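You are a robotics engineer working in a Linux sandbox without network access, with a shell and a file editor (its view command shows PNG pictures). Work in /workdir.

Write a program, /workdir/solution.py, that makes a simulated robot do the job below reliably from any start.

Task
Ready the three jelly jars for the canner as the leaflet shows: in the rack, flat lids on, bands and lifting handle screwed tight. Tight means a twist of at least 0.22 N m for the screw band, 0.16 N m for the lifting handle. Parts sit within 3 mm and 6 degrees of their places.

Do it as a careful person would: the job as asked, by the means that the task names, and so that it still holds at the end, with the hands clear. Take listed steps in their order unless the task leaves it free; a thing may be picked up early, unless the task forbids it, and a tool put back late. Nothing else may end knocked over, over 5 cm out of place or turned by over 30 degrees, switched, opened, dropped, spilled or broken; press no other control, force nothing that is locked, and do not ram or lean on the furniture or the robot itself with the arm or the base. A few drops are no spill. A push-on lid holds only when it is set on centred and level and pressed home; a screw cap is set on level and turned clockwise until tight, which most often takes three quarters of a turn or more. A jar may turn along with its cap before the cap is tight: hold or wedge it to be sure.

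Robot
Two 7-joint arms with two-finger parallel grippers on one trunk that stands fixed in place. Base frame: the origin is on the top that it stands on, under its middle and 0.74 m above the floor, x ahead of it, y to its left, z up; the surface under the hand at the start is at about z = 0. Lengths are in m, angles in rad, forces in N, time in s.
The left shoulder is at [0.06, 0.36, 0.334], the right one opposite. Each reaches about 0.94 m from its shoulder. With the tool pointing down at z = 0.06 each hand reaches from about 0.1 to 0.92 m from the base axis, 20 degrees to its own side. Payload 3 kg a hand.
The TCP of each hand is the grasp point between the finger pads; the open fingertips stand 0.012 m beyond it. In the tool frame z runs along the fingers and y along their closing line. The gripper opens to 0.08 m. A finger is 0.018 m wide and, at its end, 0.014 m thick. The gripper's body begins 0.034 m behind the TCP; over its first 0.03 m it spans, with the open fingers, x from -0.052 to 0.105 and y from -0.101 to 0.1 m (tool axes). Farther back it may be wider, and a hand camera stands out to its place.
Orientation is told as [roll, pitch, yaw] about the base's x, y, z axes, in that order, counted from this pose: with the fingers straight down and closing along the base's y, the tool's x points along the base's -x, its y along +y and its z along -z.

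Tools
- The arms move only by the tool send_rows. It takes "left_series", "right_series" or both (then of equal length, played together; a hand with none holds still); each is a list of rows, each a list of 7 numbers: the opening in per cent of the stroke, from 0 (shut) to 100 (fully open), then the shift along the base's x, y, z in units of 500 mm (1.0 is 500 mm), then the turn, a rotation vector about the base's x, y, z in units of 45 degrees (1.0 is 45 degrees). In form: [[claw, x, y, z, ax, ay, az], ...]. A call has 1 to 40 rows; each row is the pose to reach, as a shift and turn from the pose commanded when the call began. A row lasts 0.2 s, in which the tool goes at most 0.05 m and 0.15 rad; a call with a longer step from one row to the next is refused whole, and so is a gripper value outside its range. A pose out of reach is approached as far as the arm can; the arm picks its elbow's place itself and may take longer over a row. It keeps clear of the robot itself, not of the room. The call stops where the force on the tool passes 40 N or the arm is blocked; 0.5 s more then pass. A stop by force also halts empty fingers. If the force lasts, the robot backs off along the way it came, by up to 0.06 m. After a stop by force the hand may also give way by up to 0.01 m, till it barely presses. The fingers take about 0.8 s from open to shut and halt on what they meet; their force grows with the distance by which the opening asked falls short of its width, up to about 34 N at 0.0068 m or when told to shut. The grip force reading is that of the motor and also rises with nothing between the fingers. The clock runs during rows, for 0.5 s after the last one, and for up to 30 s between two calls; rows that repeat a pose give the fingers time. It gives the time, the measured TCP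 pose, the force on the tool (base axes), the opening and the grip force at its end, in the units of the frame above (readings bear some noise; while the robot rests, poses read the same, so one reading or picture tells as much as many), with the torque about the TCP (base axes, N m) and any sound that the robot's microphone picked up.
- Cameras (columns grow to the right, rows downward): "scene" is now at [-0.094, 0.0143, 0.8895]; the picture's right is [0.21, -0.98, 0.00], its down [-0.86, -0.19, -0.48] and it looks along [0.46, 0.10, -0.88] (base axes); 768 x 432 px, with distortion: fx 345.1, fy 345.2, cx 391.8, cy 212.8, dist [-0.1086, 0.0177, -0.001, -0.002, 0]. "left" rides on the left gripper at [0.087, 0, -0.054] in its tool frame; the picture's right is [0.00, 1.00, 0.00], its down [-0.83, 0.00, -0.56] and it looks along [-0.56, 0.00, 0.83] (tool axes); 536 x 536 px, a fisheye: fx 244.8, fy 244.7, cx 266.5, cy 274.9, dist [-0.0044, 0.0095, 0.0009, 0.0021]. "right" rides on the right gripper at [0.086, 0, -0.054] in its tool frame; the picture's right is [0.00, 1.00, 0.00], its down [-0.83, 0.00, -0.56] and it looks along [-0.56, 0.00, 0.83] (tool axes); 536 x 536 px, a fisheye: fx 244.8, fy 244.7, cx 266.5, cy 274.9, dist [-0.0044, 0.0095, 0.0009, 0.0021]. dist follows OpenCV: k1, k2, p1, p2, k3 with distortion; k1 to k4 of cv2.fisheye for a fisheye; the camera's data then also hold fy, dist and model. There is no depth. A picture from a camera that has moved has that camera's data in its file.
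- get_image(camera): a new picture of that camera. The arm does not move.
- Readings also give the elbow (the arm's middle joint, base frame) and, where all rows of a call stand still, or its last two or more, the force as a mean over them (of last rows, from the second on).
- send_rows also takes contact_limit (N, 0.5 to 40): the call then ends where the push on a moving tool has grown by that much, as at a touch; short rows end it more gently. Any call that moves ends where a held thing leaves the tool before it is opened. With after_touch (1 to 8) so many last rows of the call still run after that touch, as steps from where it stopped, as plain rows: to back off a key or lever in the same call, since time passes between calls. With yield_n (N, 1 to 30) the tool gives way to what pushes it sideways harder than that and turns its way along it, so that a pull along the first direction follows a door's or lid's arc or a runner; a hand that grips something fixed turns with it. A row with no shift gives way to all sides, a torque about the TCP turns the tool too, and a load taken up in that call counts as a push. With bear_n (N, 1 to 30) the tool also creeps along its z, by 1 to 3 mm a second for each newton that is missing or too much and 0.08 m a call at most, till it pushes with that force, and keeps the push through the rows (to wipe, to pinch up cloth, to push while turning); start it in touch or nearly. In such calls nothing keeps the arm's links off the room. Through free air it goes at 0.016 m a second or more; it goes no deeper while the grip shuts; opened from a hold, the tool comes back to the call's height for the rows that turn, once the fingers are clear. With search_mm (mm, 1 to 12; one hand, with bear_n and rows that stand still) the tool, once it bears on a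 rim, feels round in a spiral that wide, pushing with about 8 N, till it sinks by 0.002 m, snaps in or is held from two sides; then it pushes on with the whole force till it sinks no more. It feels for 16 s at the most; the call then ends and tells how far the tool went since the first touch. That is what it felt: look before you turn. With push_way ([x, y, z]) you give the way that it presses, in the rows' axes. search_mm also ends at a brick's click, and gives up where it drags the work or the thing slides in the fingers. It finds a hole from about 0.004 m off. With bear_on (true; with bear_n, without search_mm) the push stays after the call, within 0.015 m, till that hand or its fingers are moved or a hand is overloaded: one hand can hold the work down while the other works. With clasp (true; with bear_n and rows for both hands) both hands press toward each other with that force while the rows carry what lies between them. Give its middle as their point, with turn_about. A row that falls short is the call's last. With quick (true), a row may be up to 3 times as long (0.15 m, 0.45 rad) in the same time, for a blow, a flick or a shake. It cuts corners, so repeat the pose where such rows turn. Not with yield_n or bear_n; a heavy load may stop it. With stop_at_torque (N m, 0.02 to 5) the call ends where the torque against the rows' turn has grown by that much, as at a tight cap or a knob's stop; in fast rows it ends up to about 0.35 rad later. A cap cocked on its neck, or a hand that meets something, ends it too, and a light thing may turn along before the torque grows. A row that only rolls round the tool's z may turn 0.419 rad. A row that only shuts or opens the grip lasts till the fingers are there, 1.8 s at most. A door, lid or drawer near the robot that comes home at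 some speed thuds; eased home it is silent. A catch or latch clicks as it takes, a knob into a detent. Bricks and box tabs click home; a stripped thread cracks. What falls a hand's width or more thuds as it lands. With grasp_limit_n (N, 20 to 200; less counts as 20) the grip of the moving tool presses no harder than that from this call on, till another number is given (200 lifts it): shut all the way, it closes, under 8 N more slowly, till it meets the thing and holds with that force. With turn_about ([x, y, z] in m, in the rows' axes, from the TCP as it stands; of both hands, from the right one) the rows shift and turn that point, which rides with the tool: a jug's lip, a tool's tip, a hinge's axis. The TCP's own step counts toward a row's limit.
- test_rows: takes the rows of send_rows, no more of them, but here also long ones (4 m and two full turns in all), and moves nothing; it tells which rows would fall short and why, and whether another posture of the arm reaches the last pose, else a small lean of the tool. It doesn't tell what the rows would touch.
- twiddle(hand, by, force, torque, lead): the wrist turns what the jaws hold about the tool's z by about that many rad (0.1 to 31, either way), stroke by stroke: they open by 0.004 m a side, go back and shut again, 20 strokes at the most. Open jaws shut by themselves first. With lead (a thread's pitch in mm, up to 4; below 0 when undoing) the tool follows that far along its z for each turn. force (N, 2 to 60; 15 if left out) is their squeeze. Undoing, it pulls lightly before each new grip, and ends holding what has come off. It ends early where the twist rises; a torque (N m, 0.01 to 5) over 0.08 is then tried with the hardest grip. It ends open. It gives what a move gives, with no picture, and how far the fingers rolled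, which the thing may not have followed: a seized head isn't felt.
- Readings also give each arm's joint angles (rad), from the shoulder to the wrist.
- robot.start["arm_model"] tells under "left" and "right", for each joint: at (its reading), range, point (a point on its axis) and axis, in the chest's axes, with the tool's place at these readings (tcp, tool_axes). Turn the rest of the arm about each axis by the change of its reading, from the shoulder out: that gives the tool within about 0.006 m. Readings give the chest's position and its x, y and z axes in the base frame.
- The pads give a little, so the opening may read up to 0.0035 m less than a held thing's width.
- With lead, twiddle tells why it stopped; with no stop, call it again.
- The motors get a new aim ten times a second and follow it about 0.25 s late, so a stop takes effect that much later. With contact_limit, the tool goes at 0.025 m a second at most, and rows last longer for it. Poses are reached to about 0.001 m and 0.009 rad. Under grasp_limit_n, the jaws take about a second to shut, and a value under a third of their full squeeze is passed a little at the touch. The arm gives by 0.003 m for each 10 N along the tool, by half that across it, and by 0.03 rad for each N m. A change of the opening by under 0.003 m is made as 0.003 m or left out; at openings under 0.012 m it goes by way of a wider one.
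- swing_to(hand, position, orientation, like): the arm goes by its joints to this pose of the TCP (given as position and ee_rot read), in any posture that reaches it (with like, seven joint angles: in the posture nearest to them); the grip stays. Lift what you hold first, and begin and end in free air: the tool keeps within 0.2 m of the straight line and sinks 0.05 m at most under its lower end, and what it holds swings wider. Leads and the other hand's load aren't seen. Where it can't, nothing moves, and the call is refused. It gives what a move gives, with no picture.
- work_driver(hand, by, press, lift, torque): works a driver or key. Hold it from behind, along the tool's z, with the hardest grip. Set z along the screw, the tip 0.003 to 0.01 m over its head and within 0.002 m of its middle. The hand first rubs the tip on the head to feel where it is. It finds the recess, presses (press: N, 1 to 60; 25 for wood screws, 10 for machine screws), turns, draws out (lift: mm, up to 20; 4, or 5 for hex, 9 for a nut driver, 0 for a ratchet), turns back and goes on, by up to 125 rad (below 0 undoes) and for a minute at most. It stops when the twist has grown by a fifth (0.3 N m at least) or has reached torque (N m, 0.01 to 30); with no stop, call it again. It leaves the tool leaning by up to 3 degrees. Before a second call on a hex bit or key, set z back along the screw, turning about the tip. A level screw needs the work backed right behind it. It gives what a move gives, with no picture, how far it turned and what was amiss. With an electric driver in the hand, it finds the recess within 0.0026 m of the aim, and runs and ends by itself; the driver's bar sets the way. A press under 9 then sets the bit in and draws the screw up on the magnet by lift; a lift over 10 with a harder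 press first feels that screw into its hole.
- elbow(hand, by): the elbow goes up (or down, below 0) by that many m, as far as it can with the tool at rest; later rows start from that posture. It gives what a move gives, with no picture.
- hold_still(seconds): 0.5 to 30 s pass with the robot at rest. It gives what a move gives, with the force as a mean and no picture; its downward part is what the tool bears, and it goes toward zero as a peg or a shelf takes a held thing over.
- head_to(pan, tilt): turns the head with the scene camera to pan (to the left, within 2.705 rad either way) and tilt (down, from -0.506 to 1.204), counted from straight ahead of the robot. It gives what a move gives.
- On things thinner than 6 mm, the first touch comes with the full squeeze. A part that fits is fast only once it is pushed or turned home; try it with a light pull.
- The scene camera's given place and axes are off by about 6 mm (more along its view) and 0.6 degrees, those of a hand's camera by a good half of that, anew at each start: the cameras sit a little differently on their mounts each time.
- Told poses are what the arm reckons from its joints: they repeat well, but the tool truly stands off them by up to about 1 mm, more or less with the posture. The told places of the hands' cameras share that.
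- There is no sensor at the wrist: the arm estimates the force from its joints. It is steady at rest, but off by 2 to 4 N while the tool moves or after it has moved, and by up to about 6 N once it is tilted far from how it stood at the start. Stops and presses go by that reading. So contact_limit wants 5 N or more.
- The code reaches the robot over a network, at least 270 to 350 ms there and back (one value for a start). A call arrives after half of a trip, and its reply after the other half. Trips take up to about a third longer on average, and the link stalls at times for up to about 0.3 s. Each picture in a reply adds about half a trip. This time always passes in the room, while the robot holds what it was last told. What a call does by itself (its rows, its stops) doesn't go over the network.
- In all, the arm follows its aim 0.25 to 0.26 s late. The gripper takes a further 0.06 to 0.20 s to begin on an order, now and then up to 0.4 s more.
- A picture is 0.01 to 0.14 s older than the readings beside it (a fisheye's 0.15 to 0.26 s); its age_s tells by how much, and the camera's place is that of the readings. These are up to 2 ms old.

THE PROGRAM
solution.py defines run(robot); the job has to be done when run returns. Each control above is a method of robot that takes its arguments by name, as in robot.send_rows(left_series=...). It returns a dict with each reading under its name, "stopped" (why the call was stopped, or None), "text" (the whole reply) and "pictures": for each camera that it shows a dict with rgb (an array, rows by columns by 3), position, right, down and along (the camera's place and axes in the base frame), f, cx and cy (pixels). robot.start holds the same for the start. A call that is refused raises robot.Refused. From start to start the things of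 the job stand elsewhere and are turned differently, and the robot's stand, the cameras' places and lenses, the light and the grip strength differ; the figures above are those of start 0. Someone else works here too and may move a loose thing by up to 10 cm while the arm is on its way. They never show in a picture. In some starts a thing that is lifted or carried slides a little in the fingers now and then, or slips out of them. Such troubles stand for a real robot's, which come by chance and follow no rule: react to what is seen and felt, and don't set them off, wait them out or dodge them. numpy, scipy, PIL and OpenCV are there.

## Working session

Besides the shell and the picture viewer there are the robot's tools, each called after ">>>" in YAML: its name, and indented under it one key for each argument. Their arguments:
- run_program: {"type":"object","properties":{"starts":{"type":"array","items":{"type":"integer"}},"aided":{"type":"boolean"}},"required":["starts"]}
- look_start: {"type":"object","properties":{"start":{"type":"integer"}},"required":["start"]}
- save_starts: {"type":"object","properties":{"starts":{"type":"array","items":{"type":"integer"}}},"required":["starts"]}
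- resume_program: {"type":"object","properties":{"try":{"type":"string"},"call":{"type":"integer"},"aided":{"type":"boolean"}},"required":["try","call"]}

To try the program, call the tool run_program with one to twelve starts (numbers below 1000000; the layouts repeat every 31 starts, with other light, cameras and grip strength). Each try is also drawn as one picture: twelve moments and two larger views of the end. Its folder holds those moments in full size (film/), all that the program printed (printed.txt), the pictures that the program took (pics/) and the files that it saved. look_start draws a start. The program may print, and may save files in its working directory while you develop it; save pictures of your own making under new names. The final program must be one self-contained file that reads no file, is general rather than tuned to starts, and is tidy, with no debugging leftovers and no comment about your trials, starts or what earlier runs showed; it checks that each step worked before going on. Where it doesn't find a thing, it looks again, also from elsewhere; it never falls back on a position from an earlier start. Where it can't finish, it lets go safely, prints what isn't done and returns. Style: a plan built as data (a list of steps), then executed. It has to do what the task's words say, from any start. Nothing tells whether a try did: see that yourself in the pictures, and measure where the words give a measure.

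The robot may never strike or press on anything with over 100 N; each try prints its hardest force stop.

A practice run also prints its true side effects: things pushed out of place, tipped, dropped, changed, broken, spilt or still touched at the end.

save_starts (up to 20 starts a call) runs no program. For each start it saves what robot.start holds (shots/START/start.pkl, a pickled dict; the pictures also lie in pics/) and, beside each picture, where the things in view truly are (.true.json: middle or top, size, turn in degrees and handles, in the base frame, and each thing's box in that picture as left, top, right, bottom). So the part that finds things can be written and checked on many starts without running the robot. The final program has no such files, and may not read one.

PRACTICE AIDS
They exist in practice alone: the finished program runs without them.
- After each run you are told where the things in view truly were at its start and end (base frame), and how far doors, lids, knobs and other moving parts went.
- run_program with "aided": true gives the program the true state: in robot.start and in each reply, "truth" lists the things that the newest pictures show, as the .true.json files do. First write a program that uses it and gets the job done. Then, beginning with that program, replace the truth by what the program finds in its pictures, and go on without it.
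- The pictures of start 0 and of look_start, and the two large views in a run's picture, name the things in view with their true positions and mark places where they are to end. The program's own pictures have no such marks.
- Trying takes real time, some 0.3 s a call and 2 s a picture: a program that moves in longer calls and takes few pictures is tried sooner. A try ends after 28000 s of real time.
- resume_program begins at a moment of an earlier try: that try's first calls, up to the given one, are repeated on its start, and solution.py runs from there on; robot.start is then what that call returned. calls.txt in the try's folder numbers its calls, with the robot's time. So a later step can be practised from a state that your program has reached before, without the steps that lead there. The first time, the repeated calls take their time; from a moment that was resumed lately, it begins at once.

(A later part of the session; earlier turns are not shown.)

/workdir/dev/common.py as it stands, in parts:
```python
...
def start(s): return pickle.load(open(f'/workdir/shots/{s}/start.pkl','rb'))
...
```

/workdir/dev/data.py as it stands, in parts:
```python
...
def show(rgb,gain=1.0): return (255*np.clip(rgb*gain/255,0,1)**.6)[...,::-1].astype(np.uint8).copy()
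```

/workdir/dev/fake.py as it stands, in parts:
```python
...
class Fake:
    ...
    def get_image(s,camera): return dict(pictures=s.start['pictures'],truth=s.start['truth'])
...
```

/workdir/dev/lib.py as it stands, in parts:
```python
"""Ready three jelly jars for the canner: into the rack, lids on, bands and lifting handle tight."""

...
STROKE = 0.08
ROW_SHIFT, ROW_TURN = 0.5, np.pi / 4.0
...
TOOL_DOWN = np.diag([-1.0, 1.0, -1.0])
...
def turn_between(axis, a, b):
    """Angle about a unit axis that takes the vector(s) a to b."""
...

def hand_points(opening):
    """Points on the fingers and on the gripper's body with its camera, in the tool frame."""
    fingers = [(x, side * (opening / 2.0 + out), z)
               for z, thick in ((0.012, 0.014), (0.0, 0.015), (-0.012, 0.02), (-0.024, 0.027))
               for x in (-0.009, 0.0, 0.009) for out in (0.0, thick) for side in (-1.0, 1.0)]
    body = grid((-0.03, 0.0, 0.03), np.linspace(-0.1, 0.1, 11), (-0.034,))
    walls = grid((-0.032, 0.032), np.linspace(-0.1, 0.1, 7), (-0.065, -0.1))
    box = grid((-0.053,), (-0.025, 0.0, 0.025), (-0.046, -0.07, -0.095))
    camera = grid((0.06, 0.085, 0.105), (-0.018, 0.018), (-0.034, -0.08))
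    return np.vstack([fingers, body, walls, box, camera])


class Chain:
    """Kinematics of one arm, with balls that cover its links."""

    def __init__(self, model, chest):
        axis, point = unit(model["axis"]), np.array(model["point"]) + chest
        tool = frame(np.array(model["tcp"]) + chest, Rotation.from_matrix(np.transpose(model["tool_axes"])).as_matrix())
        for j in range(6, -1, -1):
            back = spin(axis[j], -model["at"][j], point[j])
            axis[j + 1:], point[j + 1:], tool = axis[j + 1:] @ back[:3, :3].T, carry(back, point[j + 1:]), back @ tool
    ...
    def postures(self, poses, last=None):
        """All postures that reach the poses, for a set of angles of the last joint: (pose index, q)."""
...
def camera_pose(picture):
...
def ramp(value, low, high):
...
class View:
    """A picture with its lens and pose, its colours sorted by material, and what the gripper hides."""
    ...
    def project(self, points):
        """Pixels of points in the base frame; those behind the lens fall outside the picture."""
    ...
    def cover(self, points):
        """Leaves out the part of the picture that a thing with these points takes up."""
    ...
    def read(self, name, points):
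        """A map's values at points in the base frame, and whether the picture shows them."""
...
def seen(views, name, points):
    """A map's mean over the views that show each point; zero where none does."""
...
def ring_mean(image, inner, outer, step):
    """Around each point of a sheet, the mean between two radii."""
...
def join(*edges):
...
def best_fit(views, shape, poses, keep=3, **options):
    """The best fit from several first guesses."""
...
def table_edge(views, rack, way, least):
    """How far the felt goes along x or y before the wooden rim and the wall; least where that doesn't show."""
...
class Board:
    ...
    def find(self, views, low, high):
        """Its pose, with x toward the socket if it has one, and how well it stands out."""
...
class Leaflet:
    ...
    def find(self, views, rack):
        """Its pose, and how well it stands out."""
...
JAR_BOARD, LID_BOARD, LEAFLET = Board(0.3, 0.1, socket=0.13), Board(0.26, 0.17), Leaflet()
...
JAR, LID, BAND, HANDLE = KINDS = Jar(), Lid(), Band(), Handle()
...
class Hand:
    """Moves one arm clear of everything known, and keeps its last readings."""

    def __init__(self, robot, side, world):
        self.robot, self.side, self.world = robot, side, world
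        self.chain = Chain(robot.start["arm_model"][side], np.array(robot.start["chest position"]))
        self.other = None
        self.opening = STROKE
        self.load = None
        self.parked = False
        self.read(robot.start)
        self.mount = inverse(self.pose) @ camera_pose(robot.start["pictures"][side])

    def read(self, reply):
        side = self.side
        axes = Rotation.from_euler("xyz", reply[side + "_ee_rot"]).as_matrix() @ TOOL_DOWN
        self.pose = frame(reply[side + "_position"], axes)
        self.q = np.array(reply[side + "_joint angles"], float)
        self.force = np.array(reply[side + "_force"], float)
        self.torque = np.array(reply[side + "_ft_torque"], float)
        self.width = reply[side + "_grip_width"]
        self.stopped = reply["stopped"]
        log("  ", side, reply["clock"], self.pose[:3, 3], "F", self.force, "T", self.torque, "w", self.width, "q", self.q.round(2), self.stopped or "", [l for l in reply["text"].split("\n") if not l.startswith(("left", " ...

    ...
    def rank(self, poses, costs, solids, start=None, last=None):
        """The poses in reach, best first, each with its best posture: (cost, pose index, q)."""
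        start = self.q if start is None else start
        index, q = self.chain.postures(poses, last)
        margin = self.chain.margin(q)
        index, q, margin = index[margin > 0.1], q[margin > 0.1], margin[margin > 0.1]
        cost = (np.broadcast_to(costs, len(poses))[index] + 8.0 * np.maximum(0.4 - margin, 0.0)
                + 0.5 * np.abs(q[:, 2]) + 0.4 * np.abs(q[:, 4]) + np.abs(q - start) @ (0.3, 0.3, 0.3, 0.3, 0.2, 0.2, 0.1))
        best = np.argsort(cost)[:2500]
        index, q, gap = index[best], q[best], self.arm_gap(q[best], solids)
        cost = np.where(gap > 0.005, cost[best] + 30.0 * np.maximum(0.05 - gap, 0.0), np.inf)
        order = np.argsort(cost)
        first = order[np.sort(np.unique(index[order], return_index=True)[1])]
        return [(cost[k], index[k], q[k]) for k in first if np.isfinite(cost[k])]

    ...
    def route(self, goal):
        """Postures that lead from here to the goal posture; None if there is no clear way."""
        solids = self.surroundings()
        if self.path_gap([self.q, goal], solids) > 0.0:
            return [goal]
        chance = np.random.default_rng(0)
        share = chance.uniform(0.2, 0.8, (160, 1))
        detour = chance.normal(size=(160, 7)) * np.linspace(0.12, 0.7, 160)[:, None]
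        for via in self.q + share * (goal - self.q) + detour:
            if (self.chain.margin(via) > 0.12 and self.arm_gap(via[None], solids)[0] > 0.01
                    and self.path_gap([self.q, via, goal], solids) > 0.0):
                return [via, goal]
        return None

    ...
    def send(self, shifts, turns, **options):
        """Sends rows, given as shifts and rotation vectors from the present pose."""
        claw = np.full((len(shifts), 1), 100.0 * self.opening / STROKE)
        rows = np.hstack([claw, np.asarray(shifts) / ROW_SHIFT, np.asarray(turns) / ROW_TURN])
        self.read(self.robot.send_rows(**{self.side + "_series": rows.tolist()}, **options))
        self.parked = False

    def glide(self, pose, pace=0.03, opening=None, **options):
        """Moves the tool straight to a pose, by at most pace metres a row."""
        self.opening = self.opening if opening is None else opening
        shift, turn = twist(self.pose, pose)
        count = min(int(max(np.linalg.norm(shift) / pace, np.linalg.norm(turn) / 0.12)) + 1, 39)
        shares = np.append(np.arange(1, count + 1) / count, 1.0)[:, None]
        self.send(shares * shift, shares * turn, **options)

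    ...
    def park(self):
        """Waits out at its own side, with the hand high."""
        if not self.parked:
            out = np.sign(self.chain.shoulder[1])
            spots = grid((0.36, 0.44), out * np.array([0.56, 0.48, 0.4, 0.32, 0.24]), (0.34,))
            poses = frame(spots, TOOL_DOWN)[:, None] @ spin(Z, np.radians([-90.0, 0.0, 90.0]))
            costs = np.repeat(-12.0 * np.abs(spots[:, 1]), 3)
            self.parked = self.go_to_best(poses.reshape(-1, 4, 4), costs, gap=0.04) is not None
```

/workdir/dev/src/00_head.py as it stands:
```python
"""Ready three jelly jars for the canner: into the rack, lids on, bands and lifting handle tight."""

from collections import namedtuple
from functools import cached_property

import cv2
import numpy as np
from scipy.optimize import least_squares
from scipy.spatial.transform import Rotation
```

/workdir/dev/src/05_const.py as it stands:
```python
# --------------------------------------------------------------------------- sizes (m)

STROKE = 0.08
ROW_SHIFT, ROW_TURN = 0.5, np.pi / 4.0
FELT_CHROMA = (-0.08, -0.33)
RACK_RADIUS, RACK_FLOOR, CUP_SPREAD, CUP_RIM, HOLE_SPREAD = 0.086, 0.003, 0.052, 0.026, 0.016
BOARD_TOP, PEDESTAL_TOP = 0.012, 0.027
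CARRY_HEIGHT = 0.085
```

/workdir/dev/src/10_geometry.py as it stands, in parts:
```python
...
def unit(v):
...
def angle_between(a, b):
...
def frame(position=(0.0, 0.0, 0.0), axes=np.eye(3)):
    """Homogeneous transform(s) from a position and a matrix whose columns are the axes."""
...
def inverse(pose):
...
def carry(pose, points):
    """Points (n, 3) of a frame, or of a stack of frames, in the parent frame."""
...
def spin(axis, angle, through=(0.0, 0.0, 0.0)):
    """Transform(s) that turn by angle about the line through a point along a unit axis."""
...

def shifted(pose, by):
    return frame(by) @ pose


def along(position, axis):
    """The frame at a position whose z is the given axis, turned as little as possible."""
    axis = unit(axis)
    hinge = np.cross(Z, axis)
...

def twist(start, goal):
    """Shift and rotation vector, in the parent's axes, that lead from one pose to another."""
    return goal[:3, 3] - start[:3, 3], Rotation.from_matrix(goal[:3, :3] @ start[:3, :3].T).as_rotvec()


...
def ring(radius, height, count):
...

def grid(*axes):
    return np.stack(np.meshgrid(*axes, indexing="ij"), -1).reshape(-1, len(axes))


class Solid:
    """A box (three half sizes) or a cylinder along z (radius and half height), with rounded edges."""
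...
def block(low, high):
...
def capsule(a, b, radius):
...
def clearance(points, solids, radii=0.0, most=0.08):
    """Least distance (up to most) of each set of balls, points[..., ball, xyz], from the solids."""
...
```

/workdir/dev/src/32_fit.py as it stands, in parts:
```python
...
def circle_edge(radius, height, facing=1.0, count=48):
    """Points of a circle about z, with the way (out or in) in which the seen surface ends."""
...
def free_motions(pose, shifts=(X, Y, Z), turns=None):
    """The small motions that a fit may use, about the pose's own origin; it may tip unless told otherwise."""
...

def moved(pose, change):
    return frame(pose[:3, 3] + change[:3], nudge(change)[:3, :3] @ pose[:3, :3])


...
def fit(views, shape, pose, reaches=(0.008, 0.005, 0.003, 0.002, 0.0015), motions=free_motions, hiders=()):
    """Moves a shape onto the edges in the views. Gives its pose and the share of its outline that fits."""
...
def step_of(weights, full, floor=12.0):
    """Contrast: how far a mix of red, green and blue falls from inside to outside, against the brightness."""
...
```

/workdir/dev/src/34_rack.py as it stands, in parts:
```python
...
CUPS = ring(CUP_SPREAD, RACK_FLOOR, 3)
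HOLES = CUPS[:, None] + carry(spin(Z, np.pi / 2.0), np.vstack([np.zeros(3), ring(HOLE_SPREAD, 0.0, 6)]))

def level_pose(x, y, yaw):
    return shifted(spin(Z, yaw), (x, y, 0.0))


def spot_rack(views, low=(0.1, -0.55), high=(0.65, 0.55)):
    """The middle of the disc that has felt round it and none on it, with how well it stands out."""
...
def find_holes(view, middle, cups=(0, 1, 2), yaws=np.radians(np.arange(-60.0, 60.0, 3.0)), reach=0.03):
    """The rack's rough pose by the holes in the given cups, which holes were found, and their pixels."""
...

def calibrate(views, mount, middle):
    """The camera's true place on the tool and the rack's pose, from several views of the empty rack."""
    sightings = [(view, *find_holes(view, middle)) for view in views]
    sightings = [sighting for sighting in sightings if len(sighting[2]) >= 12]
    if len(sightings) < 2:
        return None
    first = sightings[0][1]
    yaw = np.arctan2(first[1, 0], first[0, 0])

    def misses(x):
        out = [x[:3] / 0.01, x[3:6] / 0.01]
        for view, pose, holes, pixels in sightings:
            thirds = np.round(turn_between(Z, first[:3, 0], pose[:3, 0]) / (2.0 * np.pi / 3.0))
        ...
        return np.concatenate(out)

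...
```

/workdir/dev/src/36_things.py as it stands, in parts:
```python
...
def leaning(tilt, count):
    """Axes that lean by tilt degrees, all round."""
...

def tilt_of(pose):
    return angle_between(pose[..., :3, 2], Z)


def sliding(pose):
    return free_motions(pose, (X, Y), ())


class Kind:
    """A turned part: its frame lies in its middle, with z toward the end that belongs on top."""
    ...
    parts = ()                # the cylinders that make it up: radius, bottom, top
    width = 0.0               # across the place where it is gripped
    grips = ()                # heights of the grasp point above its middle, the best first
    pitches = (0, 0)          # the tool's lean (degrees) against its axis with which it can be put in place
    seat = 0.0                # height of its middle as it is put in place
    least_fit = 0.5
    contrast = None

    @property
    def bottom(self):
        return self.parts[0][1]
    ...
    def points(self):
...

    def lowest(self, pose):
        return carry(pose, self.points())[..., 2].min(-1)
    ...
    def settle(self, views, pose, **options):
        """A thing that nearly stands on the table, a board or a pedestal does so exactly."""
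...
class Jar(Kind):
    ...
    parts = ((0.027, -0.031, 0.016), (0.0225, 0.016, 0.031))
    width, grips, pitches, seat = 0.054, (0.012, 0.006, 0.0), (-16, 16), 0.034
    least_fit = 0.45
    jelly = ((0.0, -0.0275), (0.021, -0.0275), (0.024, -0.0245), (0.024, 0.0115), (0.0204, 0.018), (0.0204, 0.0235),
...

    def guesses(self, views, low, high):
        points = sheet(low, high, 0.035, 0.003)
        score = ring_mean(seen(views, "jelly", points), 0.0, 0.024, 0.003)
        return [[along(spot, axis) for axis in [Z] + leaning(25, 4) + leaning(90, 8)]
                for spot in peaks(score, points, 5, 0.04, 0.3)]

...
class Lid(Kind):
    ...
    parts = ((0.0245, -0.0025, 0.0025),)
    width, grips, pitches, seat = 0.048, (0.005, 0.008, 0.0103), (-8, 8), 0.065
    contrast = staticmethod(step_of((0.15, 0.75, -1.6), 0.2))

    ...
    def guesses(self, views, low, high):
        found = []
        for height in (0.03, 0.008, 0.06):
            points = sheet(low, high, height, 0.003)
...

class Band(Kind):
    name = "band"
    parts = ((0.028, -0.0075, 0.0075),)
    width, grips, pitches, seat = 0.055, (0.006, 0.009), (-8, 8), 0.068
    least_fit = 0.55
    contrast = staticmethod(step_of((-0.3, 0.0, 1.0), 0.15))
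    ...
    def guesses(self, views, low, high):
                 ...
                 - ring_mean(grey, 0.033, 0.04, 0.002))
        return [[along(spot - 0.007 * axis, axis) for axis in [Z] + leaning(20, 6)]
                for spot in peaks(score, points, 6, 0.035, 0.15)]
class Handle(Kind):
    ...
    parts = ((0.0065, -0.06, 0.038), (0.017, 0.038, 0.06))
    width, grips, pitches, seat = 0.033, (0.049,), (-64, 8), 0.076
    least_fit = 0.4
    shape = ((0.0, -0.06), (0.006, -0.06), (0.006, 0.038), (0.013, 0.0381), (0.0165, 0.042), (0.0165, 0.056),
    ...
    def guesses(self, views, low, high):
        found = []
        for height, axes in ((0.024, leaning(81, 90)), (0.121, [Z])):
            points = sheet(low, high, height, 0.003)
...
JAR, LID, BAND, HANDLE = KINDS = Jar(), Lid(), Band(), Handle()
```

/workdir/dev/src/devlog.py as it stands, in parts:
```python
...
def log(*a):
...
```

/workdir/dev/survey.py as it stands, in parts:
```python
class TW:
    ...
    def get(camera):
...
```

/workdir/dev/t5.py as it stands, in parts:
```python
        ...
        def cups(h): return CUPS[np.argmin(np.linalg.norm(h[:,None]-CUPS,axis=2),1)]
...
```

```bash
cd /workdir; sed -i 's/0.086, 0.003, 0.052, 0.026, 0.016/0.086, 0.003, 0.0522, 0.026, 0.0161/' dev/src/05_const.py; rm dev/cal*.pkl
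python3 - <<'E'
p='/workdir/dev/src/10_geometry.py'; s=open(p).read()
s=s.replace('''def twist(''','''def facing(pose, y):
    """The same place and z axis, with the y axis as near as may be to the given direction."""
    x = np.cross(y, pose[:3, 2])
    x = unit(x) if np.linalg.norm(x) > 1e-6 else pose[:3, 0]
    return frame(pose[:3, 3], np.stack([x, np.cross(pose[:3, 2], x), pose[:3, 2]], -1))


def backed(poses, by):
    """Tool pose(s) drawn back along the fingers."""
    return poses @ frame(-by * Z)


def tilt_of(poses):
    return angle_between(poses[..., :3, 2], Z)


def twist(''')
s=s.replace('''def grid(''','''def circle(count):
    return np.linspace(-np.pi, np.pi, count, endpoint=False)


def grid(''')
s=s.replace('''def shifted(pose, by):
    return frame(by) @ pose
''','''def shifted(pose, by):
    return frame(by) @ pose


def level_pose(x, y, yaw):
    return shifted(spin(Z, yaw), (x, y, 0.0))
''')
open(p,'w').write(s)

p='/workdir/dev/src/32_fit.py'; s=open(p).read()
s=s.replace('''def moved(''','''def sliding(pose):
    return free_motions(pose, (X, Y), ())


def moved(''')
open(p,'w').write(s)

p='/workdir/dev/src/34_rack.py'; s=open(p).read()
s=s.replace('''def level_pose(x, y, yaw):
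    return shifted(spin(Z, yaw), (x, y, 0.0))


''','''class Rack:
    """The disc with three cups round a stud; its frame lies on the table, with x toward the first cup."""

    contrast = staticmethod(step_of((1.0, -1.5, 0.6), 0.12))

    def outline(self, eye):
        return circle_edge(RACK_RADIUS, 0.002, count=120)

    def solids(self, pose):
        return [Solid(pose, (RACK_RADIUS - 0.001, 0.001)), Solid(pose, (0.008, CUP_RIM))] + [
            Solid(pose @ frame(cup * (1.0, 1.0, 0.0)), (0.031, CUP_RIM)) for cup in CUPS]


RACK = Rack()


''')
s=s.replace('''def calibrate(''','''def fit_holes(views, rack, cups):
    """The rack's pose made exact by the holes that show in the given cups."""
    middle, yaw = rack[:3, 3], turn_between(Z, X, rack[:3, 0])
    sightings = [(view, *find_holes(view, middle, cups, yaw + np.radians(np.arange(-6.0, 7.0, 1.5)), 0.004)[1:])
                 for view in views]

    def misses(x):
        return np.concatenate([(x - (*middle[:2], yaw)) / (0.004, 0.004, 0.2)] + [
            (view.project(carry(level_pose(*x), holes)) - pixels).ravel() for view, holes, pixels in sightings])

    best = least_squares(misses, (*middle[:2], yaw), loss="soft_l1", f_scale=0.7, x_scale=0.01).x
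    log("     holes", [len(s[1]) for s in sightings], (best - (*middle[:2], yaw)) * (1000, 1000, 57.3), "rms", np.sqrt(np.mean(misses(best) ** 2)))  # dev
    return level_pose(*best)


def calibrate(''')
open(p,'w').write(s)

p='/workdir/dev/src/36_things.py'; s=open(p).read()
s=s.replace('''def tilt_of(pose):
    return angle_between(pose[..., :3, 2], Z)


def sliding(pose):
    return free_motions(pose, (X, Y), ())


''','''class Area:
    """The part of the table that is searched: round a point, and not under the leaflet."""

    def __init__(self, middle, radius, leaflet):
        self.middle, self.radius, self.leaflet = middle, radius, leaflet

    def holds(self, points):
        local = np.abs(carry(inverse(self.leaflet), points))
        return ((np.linalg.norm((points - self.middle)[..., :2], axis=-1) < self.radius) & (points[..., 0] > 0.06)
                & ((local[..., 0] > LEAFLET.depth) | (local[..., 1] > LEAFLET.width)))

    def sheet(self, height, step):
        return sheet(self.middle - self.radius - 0.04, self.middle + self.radius + 0.04, height, step)

    def peaks(self, score, points, count, apart, least):
        return peaks(score * self.holds(points), points, count, apart, least)


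''')
s=s.replace("guesses(self, views, low, high)","guesses(self, views, area)").replace("sheet(low, high, ","area.sheet(").replace("in peaks(","in area.peaks(")
s=s.replace('''    width = 0.0               # across the place where it is gripped
    grips = ()                # heights of the grasp point above its middle, the best first
    pitches = (0, 0)          # the tool's lean (degrees) against its axis with which it can be put in place
    seat = 0.0                # height of its middle as it is put in place
''','''    grips = ()                # heights of the grasp point above its middle, the best first
    spare_grips = ()          # more of them, good enough to move it to a better spot
    pitches = (0, 0)          # the tool's lean (degrees) against its axis with which it can be put in place
    rests = ()                # leans (degrees) with which it can be let go on the table, the best first
    seat = 0.0                # height of its middle as it is put in place
    way_in = 0.0              # how far above that it is still clear of everything
    thread = None
''')
s=s.replace('''    def lowest(self''','''    def width(self, height):
        return 2.0 * min(self.parts, key=lambda part: max(part[1] - height, height - part[2]))[0]

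    def lowest(self''')
s=s.replace("    width, grips, pitches, seat = 0.054, (0.012, 0.006, 0.0), (-16, 16), 0.034\n","    grips, spare_grips, pitches, rests = (0.012, 0.006), (0.0,), (-16, 16), (0, 8, 15, 90)\n    seat, way_in = 0.034, 0.03\n")
s=s.replace("    width, grips, pitches, seat = 0.048, (0.005, 0.008, 0.0103), (-8, 8), 0.065\n","    grips, spare_grips, pitches, rests = (0.005, 0.008, 0.0103), (0.0,), (-8, 8), (0, 15, 30, 45)\n    seat, way_in = 0.065, 0.012\n")
s=s.replace("    width, grips, pitches, seat = 0.055, (0.006, 0.009), (-8, 8), 0.068\n","    grips, spare_grips, pitches, rests = (0.006, 0.009), (0.0,), (-8, 8), (0, 15, 30, 45, 90)\n    seat, way_in = 0.068, 0.015\n    thread = Thread(home=0.062, press=25.0, torque=0.4, least_turn=3.5, quick_turn=5.5, most_turn=16.0)\n")
s=s.replace("    width, grips, pitches, seat = 0.033, (0.049,), (-64, 8), 0.076\n","    grips, spare_grips, pitches, rests = (0.049,), (0.02, 0.0, -0.02, -0.04, -0.052), (-64, 8), (85,)\n    seat, way_in = 0.076, 0.018\n    thread = Thread(home=0.072, press=22.0, torque=0.3, least_turn=9.0, quick_turn=17.0, most_turn=45.0)\n")
s=s.replace('''class Kind:''','''Thread = namedtuple("Thread", "home press torque least_turn quick_turn most_turn")


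class Kind:''')
s=s.replace('''        points = area.sheet(0.035, 0.003)
        score = ring_mean(seen(views, "jelly", points), 0.0, 0.024, 0.003)
        return [[along(spot, axis) for axis in [Z] + leaning(25, 4) + leaning(90, 8)]
                for spot in area.peaks(score, points, 5, 0.04, 0.3)]
''','''        points = np.array([area.sheet(height, 0.003) for height in (0.035, 0.06)])
        score = np.array([ring_mean(seen(views, "jelly", layer), 0.0, 0.024, 0.003) for layer in points])
        return [[along(spot * (1.0, 1.0, 0.85), axis) for axis in [Z] + leaning(25, 4) + leaning(90, 8)]
                for spot in area.peaks(score, points, 5, 0.045, 0.3)]
''')
a=s.index("        found = []\n        for height in (0.03, 0.008, 0.06):"); b=s.index("class Band")
s=s[:a]+'''        points = np.array([area.sheet(height, 0.003) for height in (0.005, 0.017, 0.03, 0.048, 0.067)])
        gold = [seen(views, "gold", layer) for layer in points]
        score = np.array([ring_mean(g, 0.0, 0.023, 0.003) - 2.0 * ring_mean(g, 0.028, 0.04, 0.003) for g in gold])
        return [[along(spot, axis) for axis in [Z] + leaning(25, 4)] for spot in area.peaks(score, points, 5, 0.04, 0.2)]


'''+s[b:]
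a=s.index("        points = area.sheet(0.024, 0.002)"); b=s.index("        return [[along(spot - 0.007")
s=s[:a]+'''        points = np.array([area.sheet(height, 0.002) for height in (0.015, 0.027, 0.042, 0.058, 0.075)])
        grey = [seen(views, "grey", layer) for layer in points]
        score = np.array([ring_mean(g, 0.018, 0.027, 0.002) - 0.5 * ring_mean(g, 0.0, 0.012, 0.002)
                          - ring_mean(g, 0.033, 0.04, 0.002) for g in grey])
'''+s[b:]
s=s.replace("((0.024, leaning(81, 90)), (0.121, [Z]))","((0.024, leaning(81, 90)), (0.121, [Z]))")
open(p,'w').write(s)
E
cat > dev/src/40_world.py <<'E'
# --------------------------------------------------------------------------- what stands on the table

TABLE = block((-1.0, -2.0, -1.0), (2.0, 2.0, 0.0))
TRAVEL_FLOOR = block((-1.0, -2.0, -1.0), (2.0, 2.0, CARRY_HEIGHT - 0.005))
MAST = capsule(np.zeros(3), np.array([-0.1, 0.0, 0.9]), 0.06)
STUD = 3


class Trouble(Exception):
    """A step did not work out as planned."""


class Thing:
    """One jar, lid, band or handle; place is its cup, or the stud, once it is there."""

    def __init__(self, kind, pose, views=()):
        self.kind, self.pose, self.views = kind, pose, list(views)
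        self.place, self.tight = None, False

    @property
    def middle(self):
        return self.pose[:3, 3]


class World:
    """Everything that the pictures have shown so far."""

    def __init__(self, scene):
        self.rack = frame(spot_rack([scene])[0])
        self.far = self.left = 0.0
        self.measure_table([scene])
        self.boards, self.leaflet, self.pedestals = {}, None, []
        self.things = []

    def measure_table(self, views):
        self.far = table_edge(views, self.rack, X, self.rack[0, 3] + 0.34)
        self.left = table_edge(views, self.rack, Y, max(self.rack[1, 3] + 0.4, 0.5))

    def measure_fixtures(self, views):
        """Finds the boards and the leaflet; tells whether all of them showed."""
        low, high = (0.05, self.rack[1, 3] - 0.6), (self.far, self.left)
        boards = {board: board.find(views, low, high) for board in (JAR_BOARD, LID_BOARD)}
        leaflet, score = LEAFLET.find(views, self.rack)
        log("fixtures", [(p[:2, 3], s) for p, s in boards.values()], leaflet[:2, 3], score)  # dev
        if min(score, *(found[1] for found in boards.values())) < 0.25:
            return False
        self.boards, self.leaflet = {board: found[0] for board, found in boards.items()}, leaflet
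        return True

    def room(self):
        """The walls at the table's far and left edges, with the window sill and the breaker box."""
        far, left = self.far, self.left
        return [MAST, block((far, -2.0, 0.0), (far + 1.0, 2.0, 2.0)),
                block((far - 0.05, -2.0, 0.2), (far + 1.0, left - 0.7, 2.0)),
                block((-1.0, left, 0.0), (2.0, left + 1.0, 2.0)),
                block((far - 0.58, left - 0.085, 0.47), (far - 0.24, left + 1.0, 2.0)),
                block((far - 0.56, left - 0.115, 0.65), (far - 0.49, left + 1.0, 0.82))]

    def ground(self):
        return [TABLE] + [board.solids(pose)[0] for board, pose in self.boards.items()]

    def standing(self, without=()):
        """What stands on the table; until that is known, the room that it may take up."""
        if self.leaflet is None:
            return [block((0.1, -2.0, 0.0), (2.0, 2.0, 0.125)), block((self.rack[0, 3] + 0.2, -2.0, 0.0), (2.0, 2.0, 0.27))]
        solids = RACK.solids(self.rack) + LEAFLET.solids(self.leaflet) + self.pedestals
        solids += [solid for board, pose in self.boards.items() for solid in board.solids(pose)[1:]]
        return solids + [solid for thing in self.things if thing not in without for solid in thing.kind.solids(thing.pose)]

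    def solids(self, without=()):
        return self.ground() + self.room() + self.standing(without)

    # ---- the rack and what is in it

    def placed(self, kind, place):
        return next((thing for thing in self.things if thing.kind is kind and thing.place == place), None)

    def loose(self, kind):
        return [thing for thing in self.things if thing.kind is kind and thing.place is None]

    def stack(self, place):
        return [thing for kind in KINDS for thing in [self.placed(kind, place)] if thing]

    def seat(self, kind, place):
        """Where a thing's middle belongs as it is put in place."""
        below = [thing for thing in self.stack(place) if KINDS.index(thing.kind) < KINDS.index(kind)]
        spot = below[-1].middle if below else carry(self.rack, np.vstack([CUPS, np.zeros(3)]))[place]
        return np.array([*spot[:2], kind.seat])

    def move_rack(self, pose):
        for thing in self.things:
            if thing.place is not None:
                thing.pose = pose @ inverse(self.rack) @ thing.pose
        self.rack = pose

    def locate_rack(self, views):
        """Finds the rack again by its rim, and its turn by what its cups hold."""
        before = self.rack
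        for wide in (False, True):
            if wide:
                middle = spot_rack(views, before[:3, 3] - 0.24, before[:3, 3] + 0.24)[0]
                self.move_rack(frame(middle, before[:3, :3]))
            pose, score = fit(views, RACK, self.rack, motions=sliding, hiders=self.standing())
            log("     rack rim", (pose[:2, 3] - before[:2, 3]) * 1000, score)  # dev
            if score > 0.4:
                break
        else:
            self.move_rack(before)
            raise Trouble("the rack does not show")
        turns = np.radians(np.arange(-60.0, 60.0, 1.0))
        poses, score = pose @ spin(Z, turns), -0.1 * np.abs(turns)
        for cup in range(3):
            if self.placed(JAR, cup):
                name, height = ("gold", 0.064) if self.placed(LID, cup) else ("jelly", 0.0545)
                score += seen(views, name, carry(poses, CUPS[cup] + ring(0.017, height, 16))).mean(-1)
            else:
                light = [seen(views, "light", carry(poses, (HOLES[cup][:, None] + ring(radius, 0.0, 4)).reshape(-1, 3)))
                         for radius in (0.0015, 0.0055)]
                score += np.clip(3.0 * (light[1] - light[0]) * (np.minimum(*light) > 0.0), -1.0, 1.0).mean(-1)
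        log("     rack turn", np.degrees(turns[np.argmax(score)]), score.max())  # dev
        pose = poses[np.argmax(score)]
        empty = [cup for cup in range(3) if not self.placed(JAR, cup)]
        self.move_rack(fit_holes(views, pose, empty) if empty else pose)
        check("rack", self.rack)  # dev

    def locate_stack(self, views, cup):
        """Finds the top of what stands in a cup exactly; tells whether it is there."""
        stack = self.stack(cup)
        top = stack[-1]
        others = [solid for thing in self.things if thing not in stack for solid in thing.kind.solids(thing.pose)]
        pose, score = fit(views, top.kind, top.pose, (0.005, 0.003, 0.002, 0.0015), sliding, others + RACK.solids(self.rack)[2:])
        log("     stack", cup, top.kind.name, (pose[:2, 3] - top.middle[:2]) * 1000, score)  # dev
        check(top.kind.name, pose)  # dev
        if score < 0.8 * top.kind.least_fit:
            return False
        for thing in stack:
            thing.pose = frame((*pose[:2, 3], thing.middle[2]))
        return True

    def adopt(self, thing):
        """Counts a thing as placed if it sits level where one of its kind belongs next."""
        kind = thing.kind
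        for place in [STUD] if kind is HANDLE else range(3):
            if kind is HANDLE or len(self.stack(place)) == KINDS.index(kind):
                off = thing.middle - self.seat(kind, place)
                sunk = kind.seat - kind.thread.home if kind.thread else 0.0
                if np.linalg.norm(off[:2]) < kind.play and -0.004 - sunk < off[2] < 0.004 and tilt_of(thing.pose) < 0.11:
                    thing.place, thing.pose = place, frame(thing.middle - (off[2] if not sunk else 0.0) * Z)
                    return True
        return False

    # ---- loose things

    def search(self, views, middle, radius):
        """Replaces what was known of the loose things round a point by what the views show."""
        area = Area(middle, radius, self.leaflet)
        hiders = LEAFLET.solids(self.leaflet) + [s for board, pose in self.boards.items() for s in board.solids(pose)[1:]]
        old = [thing for thing in self.things if thing.place is None and area.holds(thing.middle[None])[0]]
        self.things = [thing for thing in self.things if thing not in old]
        for kind in KINDS:
            guesses = kind.guesses(views, area) + [[thing.pose] for thing in old if thing.kind is kind]
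            for pose, score in sorted((kind.fit(views, poses, hiders=hiders) for poses in guesses), key=lambda f: -f[1]):
                rivals = [thing for thing in self.things if thing.kind is kind]
                apart = min((np.linalg.norm(thing.middle - pose[:3, 3]) for thing in rivals), default=1.0)
                log("   found", kind.name, pose[:3, 3], "tilt %.0f" % np.degrees(tilt_of(pose)), "%.2f" % score, "apart %.3f" % apart)  # dev
                if score > kind.least_fit and kind.lowest(pose) > -0.007 and apart > 0.025:
                    if len(rivals) >= (1 if kind is HANDLE else 3):
                        stale = [thing for thing in rivals if thing.place is None and thing.views[0] not in views]
                        if not stale or score < kind.least_fit + 0.1:
                            continue
                        self.things.remove(min(stale, key=lambda thing: np.linalg.norm(thing.middle - middle)))
                    thing = Thing(kind, pose, views)
                    if not self.adopt(thing):
                        thing.pose = kind.settle(views, pose, hiders=hiders)
                    check(kind.name, thing.pose)  # dev
                    self.things.append(thing)
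        for lid in self.loose(LID):
            if abs(lid.middle[2] + LID.bottom - PEDESTAL_TOP) < 1e-4 and clearance(lid.middle[None], self.pedestals) > 0.01:
                self.pedestals.append(Solid(frame(lid.middle * (1.0, 1.0, 0.0)), (0.017, PEDESTAL_TOP - 0.001)))

    def free_spots(self, views, without=()):
        """Points of bare felt, each with the room that it has round it."""
        spots = grid(np.arange(0.16, 0.56, 0.035), self.rack[1, 3] + np.arange(-0.49, 0.5, 0.035), (0.0,))
        bare = seen(views, "felt", spots[:, None] + np.vstack([ring(0.02, 0.0, 6), ring(0.045, 0.0, 12)])).mean(-1)
        room = clearance(spots[:, None] + 0.008 * Z, self.solids(without)[1:], most=0.12)
        return spots[(bare > 0.85) & (room > 0.05)], room[(bare > 0.85) & (room > 0.05)]


E
python3 - <<'E'
p='/workdir/dev/src/36_things.py'; s=open(p).read()
s=s.replace("    thread = None\n","    play = 0.0                # how far off centre it may then be\n    thread = None\n")
s=s.replace("seat, way_in = 0.034, 0.03","seat, way_in, play = 0.034, 0.03, 0.005").replace("seat, way_in = 0.065, 0.012","seat, way_in, play = 0.065, 0.012, 0.0022").replace("seat, way_in = 0.068, 0.015","seat, way_in, play = 0.068, 0.015, 0.004").replace("seat, way_in = 0.076, 0.018","seat, way_in, play = 0.076, 0.018, 0.006")
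open(p,'w').write(s)
E
```

```text
(no output)
```

```bash
cd /workdir; python3 - <<'E'
p='/workdir/dev/src/20_arm.py'; s=open(p).read()
a=s.index('def hand_points'); b=s.index('class Chain')
s=s[:a]+'''def hand_points(opening):
    """Points on the fingers and on the gripper's body with its camera (tool frame), and a margin for each."""
    fingers = [(x, side * (opening / 2.0 + out), z)
               for z, thick in ((0.012, 0.014), (0.0, 0.015), (-0.012, 0.02), (-0.024, 0.027))
               for x in (-0.009, 0.0, 0.009) for out in (0.0, thick) for side in (-1.0, 1.0)]
    across = np.linspace(-0.1, 0.1, 11)
    body = np.vstack([grid((-0.028, 0.0, 0.028), across, (-0.036,)), grid((-0.031, 0.031), across, (-0.065, -0.1)),
                      grid((-0.051,), (-0.025, 0.0, 0.025), (-0.048, -0.07, -0.095)),
                      grid((0.055, 0.08, 0.103), (-0.018, 0.0, 0.018), (-0.036, -0.08))])
    return np.vstack([fingers, body]), np.repeat([0.0, 0.004], [len(fingers), len(body)])


'''+s[b:]
open(p,'w').write(s)
E
cat > dev/src/50_hand.py <<'E'
# --------------------------------------------------------------------------- one arm at work

Move = namedtuple("Move", "cost hand way q opening")


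def lifted(poses, points):
    """Pose(s) raised, if need be, till the given points of the tool frame are at carrying height."""
    short = CARRY_HEIGHT - carry(poses, points)[..., 2].min(-1)
    return shifted(poses, np.maximum(short, 0.0)[..., None] * Z)


class Hand:
    """Moves one arm clear of everything known, and keeps its last readings."""

    def __init__(self, robot, side, world):
        self.robot, self.side, self.world = robot, side, world
        self.chain = Chain(robot.start["arm_model"][side], np.array(robot.start["chest position"]))
        self.other = None
        self.opening = STROKE
        self.held, self.grip, self.held_width = None, None, 0.0
        self.read(robot.start)
        self.rest, self.parked = self.q, False
        self.mount = inverse(self.pose) @ camera_pose(robot.start["pictures"][side])
        self.felt, self.calibrated = None, False

    def read(self, reply):
        side = self.side
        axes = Rotation.from_euler("xyz", reply[side + "_ee_rot"]).as_matrix() @ TOOL_DOWN
        self.pose = frame(reply[side + "_position"], axes)
        self.q = np.array(reply[side + "_joint angles"], float)
        self.width = reply[side + "_grip_width"]
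        self.stopped = reply["stopped"]
        log_reply(side, reply)  # dev

    def command(self, control, **arguments):
        """Calls the robot, and notices if what the hand held is gone."""
        try:
            self.read(control(**arguments))
        except self.robot.Refused as refusal:
            raise Trouble(f"the {self.side} arm refused a move: {refusal}") from refusal
        self.parked = False
        if self.held and self.width < self.held_width - 0.008:
            name, self.held = self.held.kind.name, None
            raise Trouble(f"the {name} is no longer between the fingers")

    def outline(self):
        """Points of the gripper and of what it holds, in the tool frame."""
        points = hand_points(max(self.width, self.opening))[0]
        return np.vstack([points, carry(self.grip, self.held.kind.points())]) if self.held else points

    # ---- planning

    def surroundings(self, without=()):
        return self.world.solids(without) + self.other.chain.solids(self.other.rest)

    def arm_gap(self, q, solids):
        balls, radii = self.chain.place(q)[1], self.chain.radii
        return np.minimum(clearance(balls, solids, radii), clearance(balls[..., 8:, :], self.chain.column(), radii[8:]))

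    def tightness(self, poses, opening, without=(), slack=0.0):
        """A cost for how near the gripper comes to things at each pose; infinite where it may touch them."""
        points, margins = hand_points(opening)
        points, ground = carry(poses, points), self.world.ground()
        low = clearance(points, ground, margins, 0.005) + slack
        cost = np.where(low > 0.0004, 2.0 * (1.0 - ramp(low, 0.0, 0.005)) ** 2, np.inf)
        others = self.surroundings(without)[len(ground):] + self.chain.column()
        near = clearance(points[low > 0.0004], others, margins, 0.015) + slack
        cost[low > 0.0004] += np.where(near > 0.0015, 5.0 * (1.0 - ramp(near, 0.0, 0.015)) ** 2, np.inf)
        return cost

    def rank(self, poses, costs, solids, last=None):
        """The poses in reach, best first, each with its best posture: (cost, pose index, q)."""
        index, q = self.chain.postures(poses, last)
        margin = self.chain.margin(q)
        index, q, margin = index[margin > 0.1], q[margin > 0.1], margin[margin > 0.1]
        cost = (costs[index] + 8.0 * np.maximum(0.4 - margin, 0.0) + 0.5 * np.abs(q[:, 2]) + 0.4 * np.abs(q[:, 4])
                + np.abs(q - self.q) @ (0.3, 0.3, 0.3, 0.3, 0.2, 0.2, 0.1))
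        best = np.argsort(cost)[:2500]
        index, q, gap = index[best], q[best], self.arm_gap(q[best], solids)
        cost = np.where(gap > 0.005, cost[best] + 30.0 * np.maximum(0.05 - gap, 0.0), np.inf)
        order = np.argsort(cost)
        first = order[np.sort(np.unique(index[order], return_index=True)[1])]
        return [(cost[k], index[k], q[k]) for k in first if np.isfinite(cost[k])]

    def can_follow(self, q, poses, solids):
        """Whether the arm can move the tool on through the poses without changing its posture."""
        for pose in poses:
            near = self.chain.postures(pose[None], q[6] + np.linspace(-0.4, 0.4, 41))[1]
            steps = np.linalg.norm(near - q, axis=1)
            if not len(near) or steps.min() > 0.7:
                return False
            q = near[np.argmin(steps)]
            if self.chain.margin(q) < 0.06 or self.arm_gap(q[None], solids)[0] < 0.0:
                return False
        return True

    def plan(self, goals, costs, way_of, opening, without=(), last=None):
        """The best Move that takes the tool along the way to one of the goals and off again, or None."""
        costs = costs + self.tightness(goals, opening, without)
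        best = np.argsort(costs)[:300]
        best = best[np.isfinite(costs[best])]
        if not len(best):
            return None
        ways, solids = np.stack(way_of(goals[best]), 1), self.surroundings(without)
        costs = costs[best] + 0.5 * self.tightness(ways, opening, without).max(1)
        for cost, k, q in self.rank(ways[:, 0], costs, solids, last)[:12]:
            if self.can_follow(q, ways[k, 1:], solids):
                return Move(cost, self, ways[k], q, opening)
        return None

    def way_is_clear(self, postures, solids):
        """Whether the way through the postures keeps a margin from things, or as much as its ends do."""
        q = np.vstack([np.linspace(a, b, int(np.abs(b - a).max() / 0.06) + 3) for a, b in zip(postures, postures[1:])])
        points = carry(self.chain.place(q)[0], self.outline())
        gaps = np.stack([clearance(points, solids + self.chain.column()) - 0.02, clearance(points, [TRAVEL_FLOOR]),
                         self.arm_gap(q, solids) - 0.01])
        return np.all(gaps > np.minimum(gaps[:, (0, -1)].min(1, keepdims=True), 0.0) - 0.003)

    def route(self, goal):
        """Postures that lead from here to the goal posture; None if there is no clear way."""
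        solids = self.surroundings()
        if self.way_is_clear([self.q, goal], solids):
            return [goal]
        chance = np.random.default_rng(0)
        vias = self.q + chance.uniform(0.2, 0.8, (200, 1)) * (goal - self.q)
        vias += chance.normal(size=(200, 7)) * np.linspace(0.05, 0.7, 200)[:, None]
        vias[0] = (self.q + goal) / 2.0 - (0.0, 0.08, 0.0, 0.0, 0.0, 0.0, 0.0)
        for via in vias:
            if (self.chain.margin(via) > 0.12 and self.arm_gap(via[None], solids)[0] > 0.01
                    and self.way_is_clear([self.q, via, goal], solids)):
                return [via, goal]
        return None

    # ---- moving

    def travel(self, pose, q):
        """Goes through free air to a pose in the given posture; tells whether there was a way."""
        route = self.route(q)
        log("route", self.side, pose[:3, 3], q.round(2), route and len(route))  # dev
        for leg in route or ():
            for via in np.linspace(self.q, leg, int(np.abs(leg - self.q)[:6].max() / 1.4) + 2)[1:]:
                goal = pose if np.allclose(via, q) else self.chain.place(via)[0]
                self.command(self.robot.swing_to, hand=self.side, position=goal[:3, 3].tolist(), like=via.tolist(),
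                             orientation=Rotation.from_matrix(goal[:3, :3] @ TOOL_DOWN).as_euler("xyz").tolist())
                self.expect(goal, 0.01)
        return route is not None

    def expect(self, pose, tolerance):
        shift, turn = twist(self.pose, pose)
        if self.stopped or np.linalg.norm(shift) > tolerance or np.linalg.norm(turn) > 0.06:
            raise Trouble(f"the {self.side} hand did not get where it was sent ({self.stopped or 'it fell short'})")

    def go_to_best(self, poses, costs, gap=0.02):
        """Travels to the best of the poses that is clear and in reach; tells whether there was one."""
        solids = self.surroundings()
        clear = clearance(carry(poses, self.outline()), solids + self.chain.column()) > gap
        poses = poses[clear]
        return any(self.travel(poses[k], q) for _, k, q in self.rank(poses, costs[clear], solids)[:5])

    def send(self, shifts, turns=None, **options):
        """Sends rows, given as shifts and rotation vectors from the present pose."""
        turns = np.zeros_like(shifts) if turns is None else turns
        claw = np.full((len(shifts), 1), 100.0 * self.opening / STROKE)
        rows = np.hstack([claw, shifts / ROW_SHIFT, turns / ROW_TURN])
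        self.command(self.robot.send_rows, **{self.side + "_series": rows.tolist()}, **options)

    def glide(self, pose, pace=0.03, tolerance=0.004, **options):
        """Moves the tool straight to a pose, by at most pace metres a row."""
        shift, turn = twist(self.pose, pose)
        count = min(int(max(np.linalg.norm(shift) / pace, np.linalg.norm(turn) / 0.12)) + 1, 39)
        shares = np.append(np.arange(1, count + 1) / count, 1.0)[:, None]
        self.send(shares * shift, shares * turn, **options)
        self.expect(pose, tolerance)

    def rise(self, by=0.0):
        """Goes straight up by that much, and in any case to carrying height."""
        self.glide(lifted(shifted(self.pose, by * Z), self.outline()), 0.025, 0.02)

    def roll(self, by, pace, **options):
        """Turns the upright tool clockwise (seen from above); tells how far it went."""
        before, count = self.q[6], int(abs(by) / pace) + 1
        self.send(np.zeros((count, 3)), np.outer(np.arange(1, count + 1) / count, -by * Z), **options)
        return before - self.q[6]

    def bear(self, force, gap=0.0, **options):
        """Creeps down across a gap till the tool presses with that force."""
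        self.send(np.zeros((int(gap / 0.003) + 5, 3)), bear_n=force, push_way=[0.0, 0.0, -1.0], **options)

    def set_fingers(self, opening):
        if opening != self.opening:
            self.opening = opening
            self.send(np.zeros((2, 3)))

    def shut_on(self, kind, height):
        """Closes the fingers and checks by their opening that they hold the thing."""
        self.set_fingers(0.0)
        if not -0.006 < self.width - kind.width(height) < 0.003:
            self.set_fingers(min(self.width + 0.014, STROKE))
            raise Trouble(f"the fingers did not close on the {kind.name}")

    def let_go(self):
        """Opens a little and draws the fingers off."""
        self.held = None
        self.set_fingers(min(self.width + 0.014, STROKE))
        self.glide(backed(self.pose, 0.04), 0.02, 0.02)

    # ---- looking

    def look(self):
        picture = self.robot.get_image(camera=self.side)["pictures"][self.side]
        keep_picture(self, picture)  # dev
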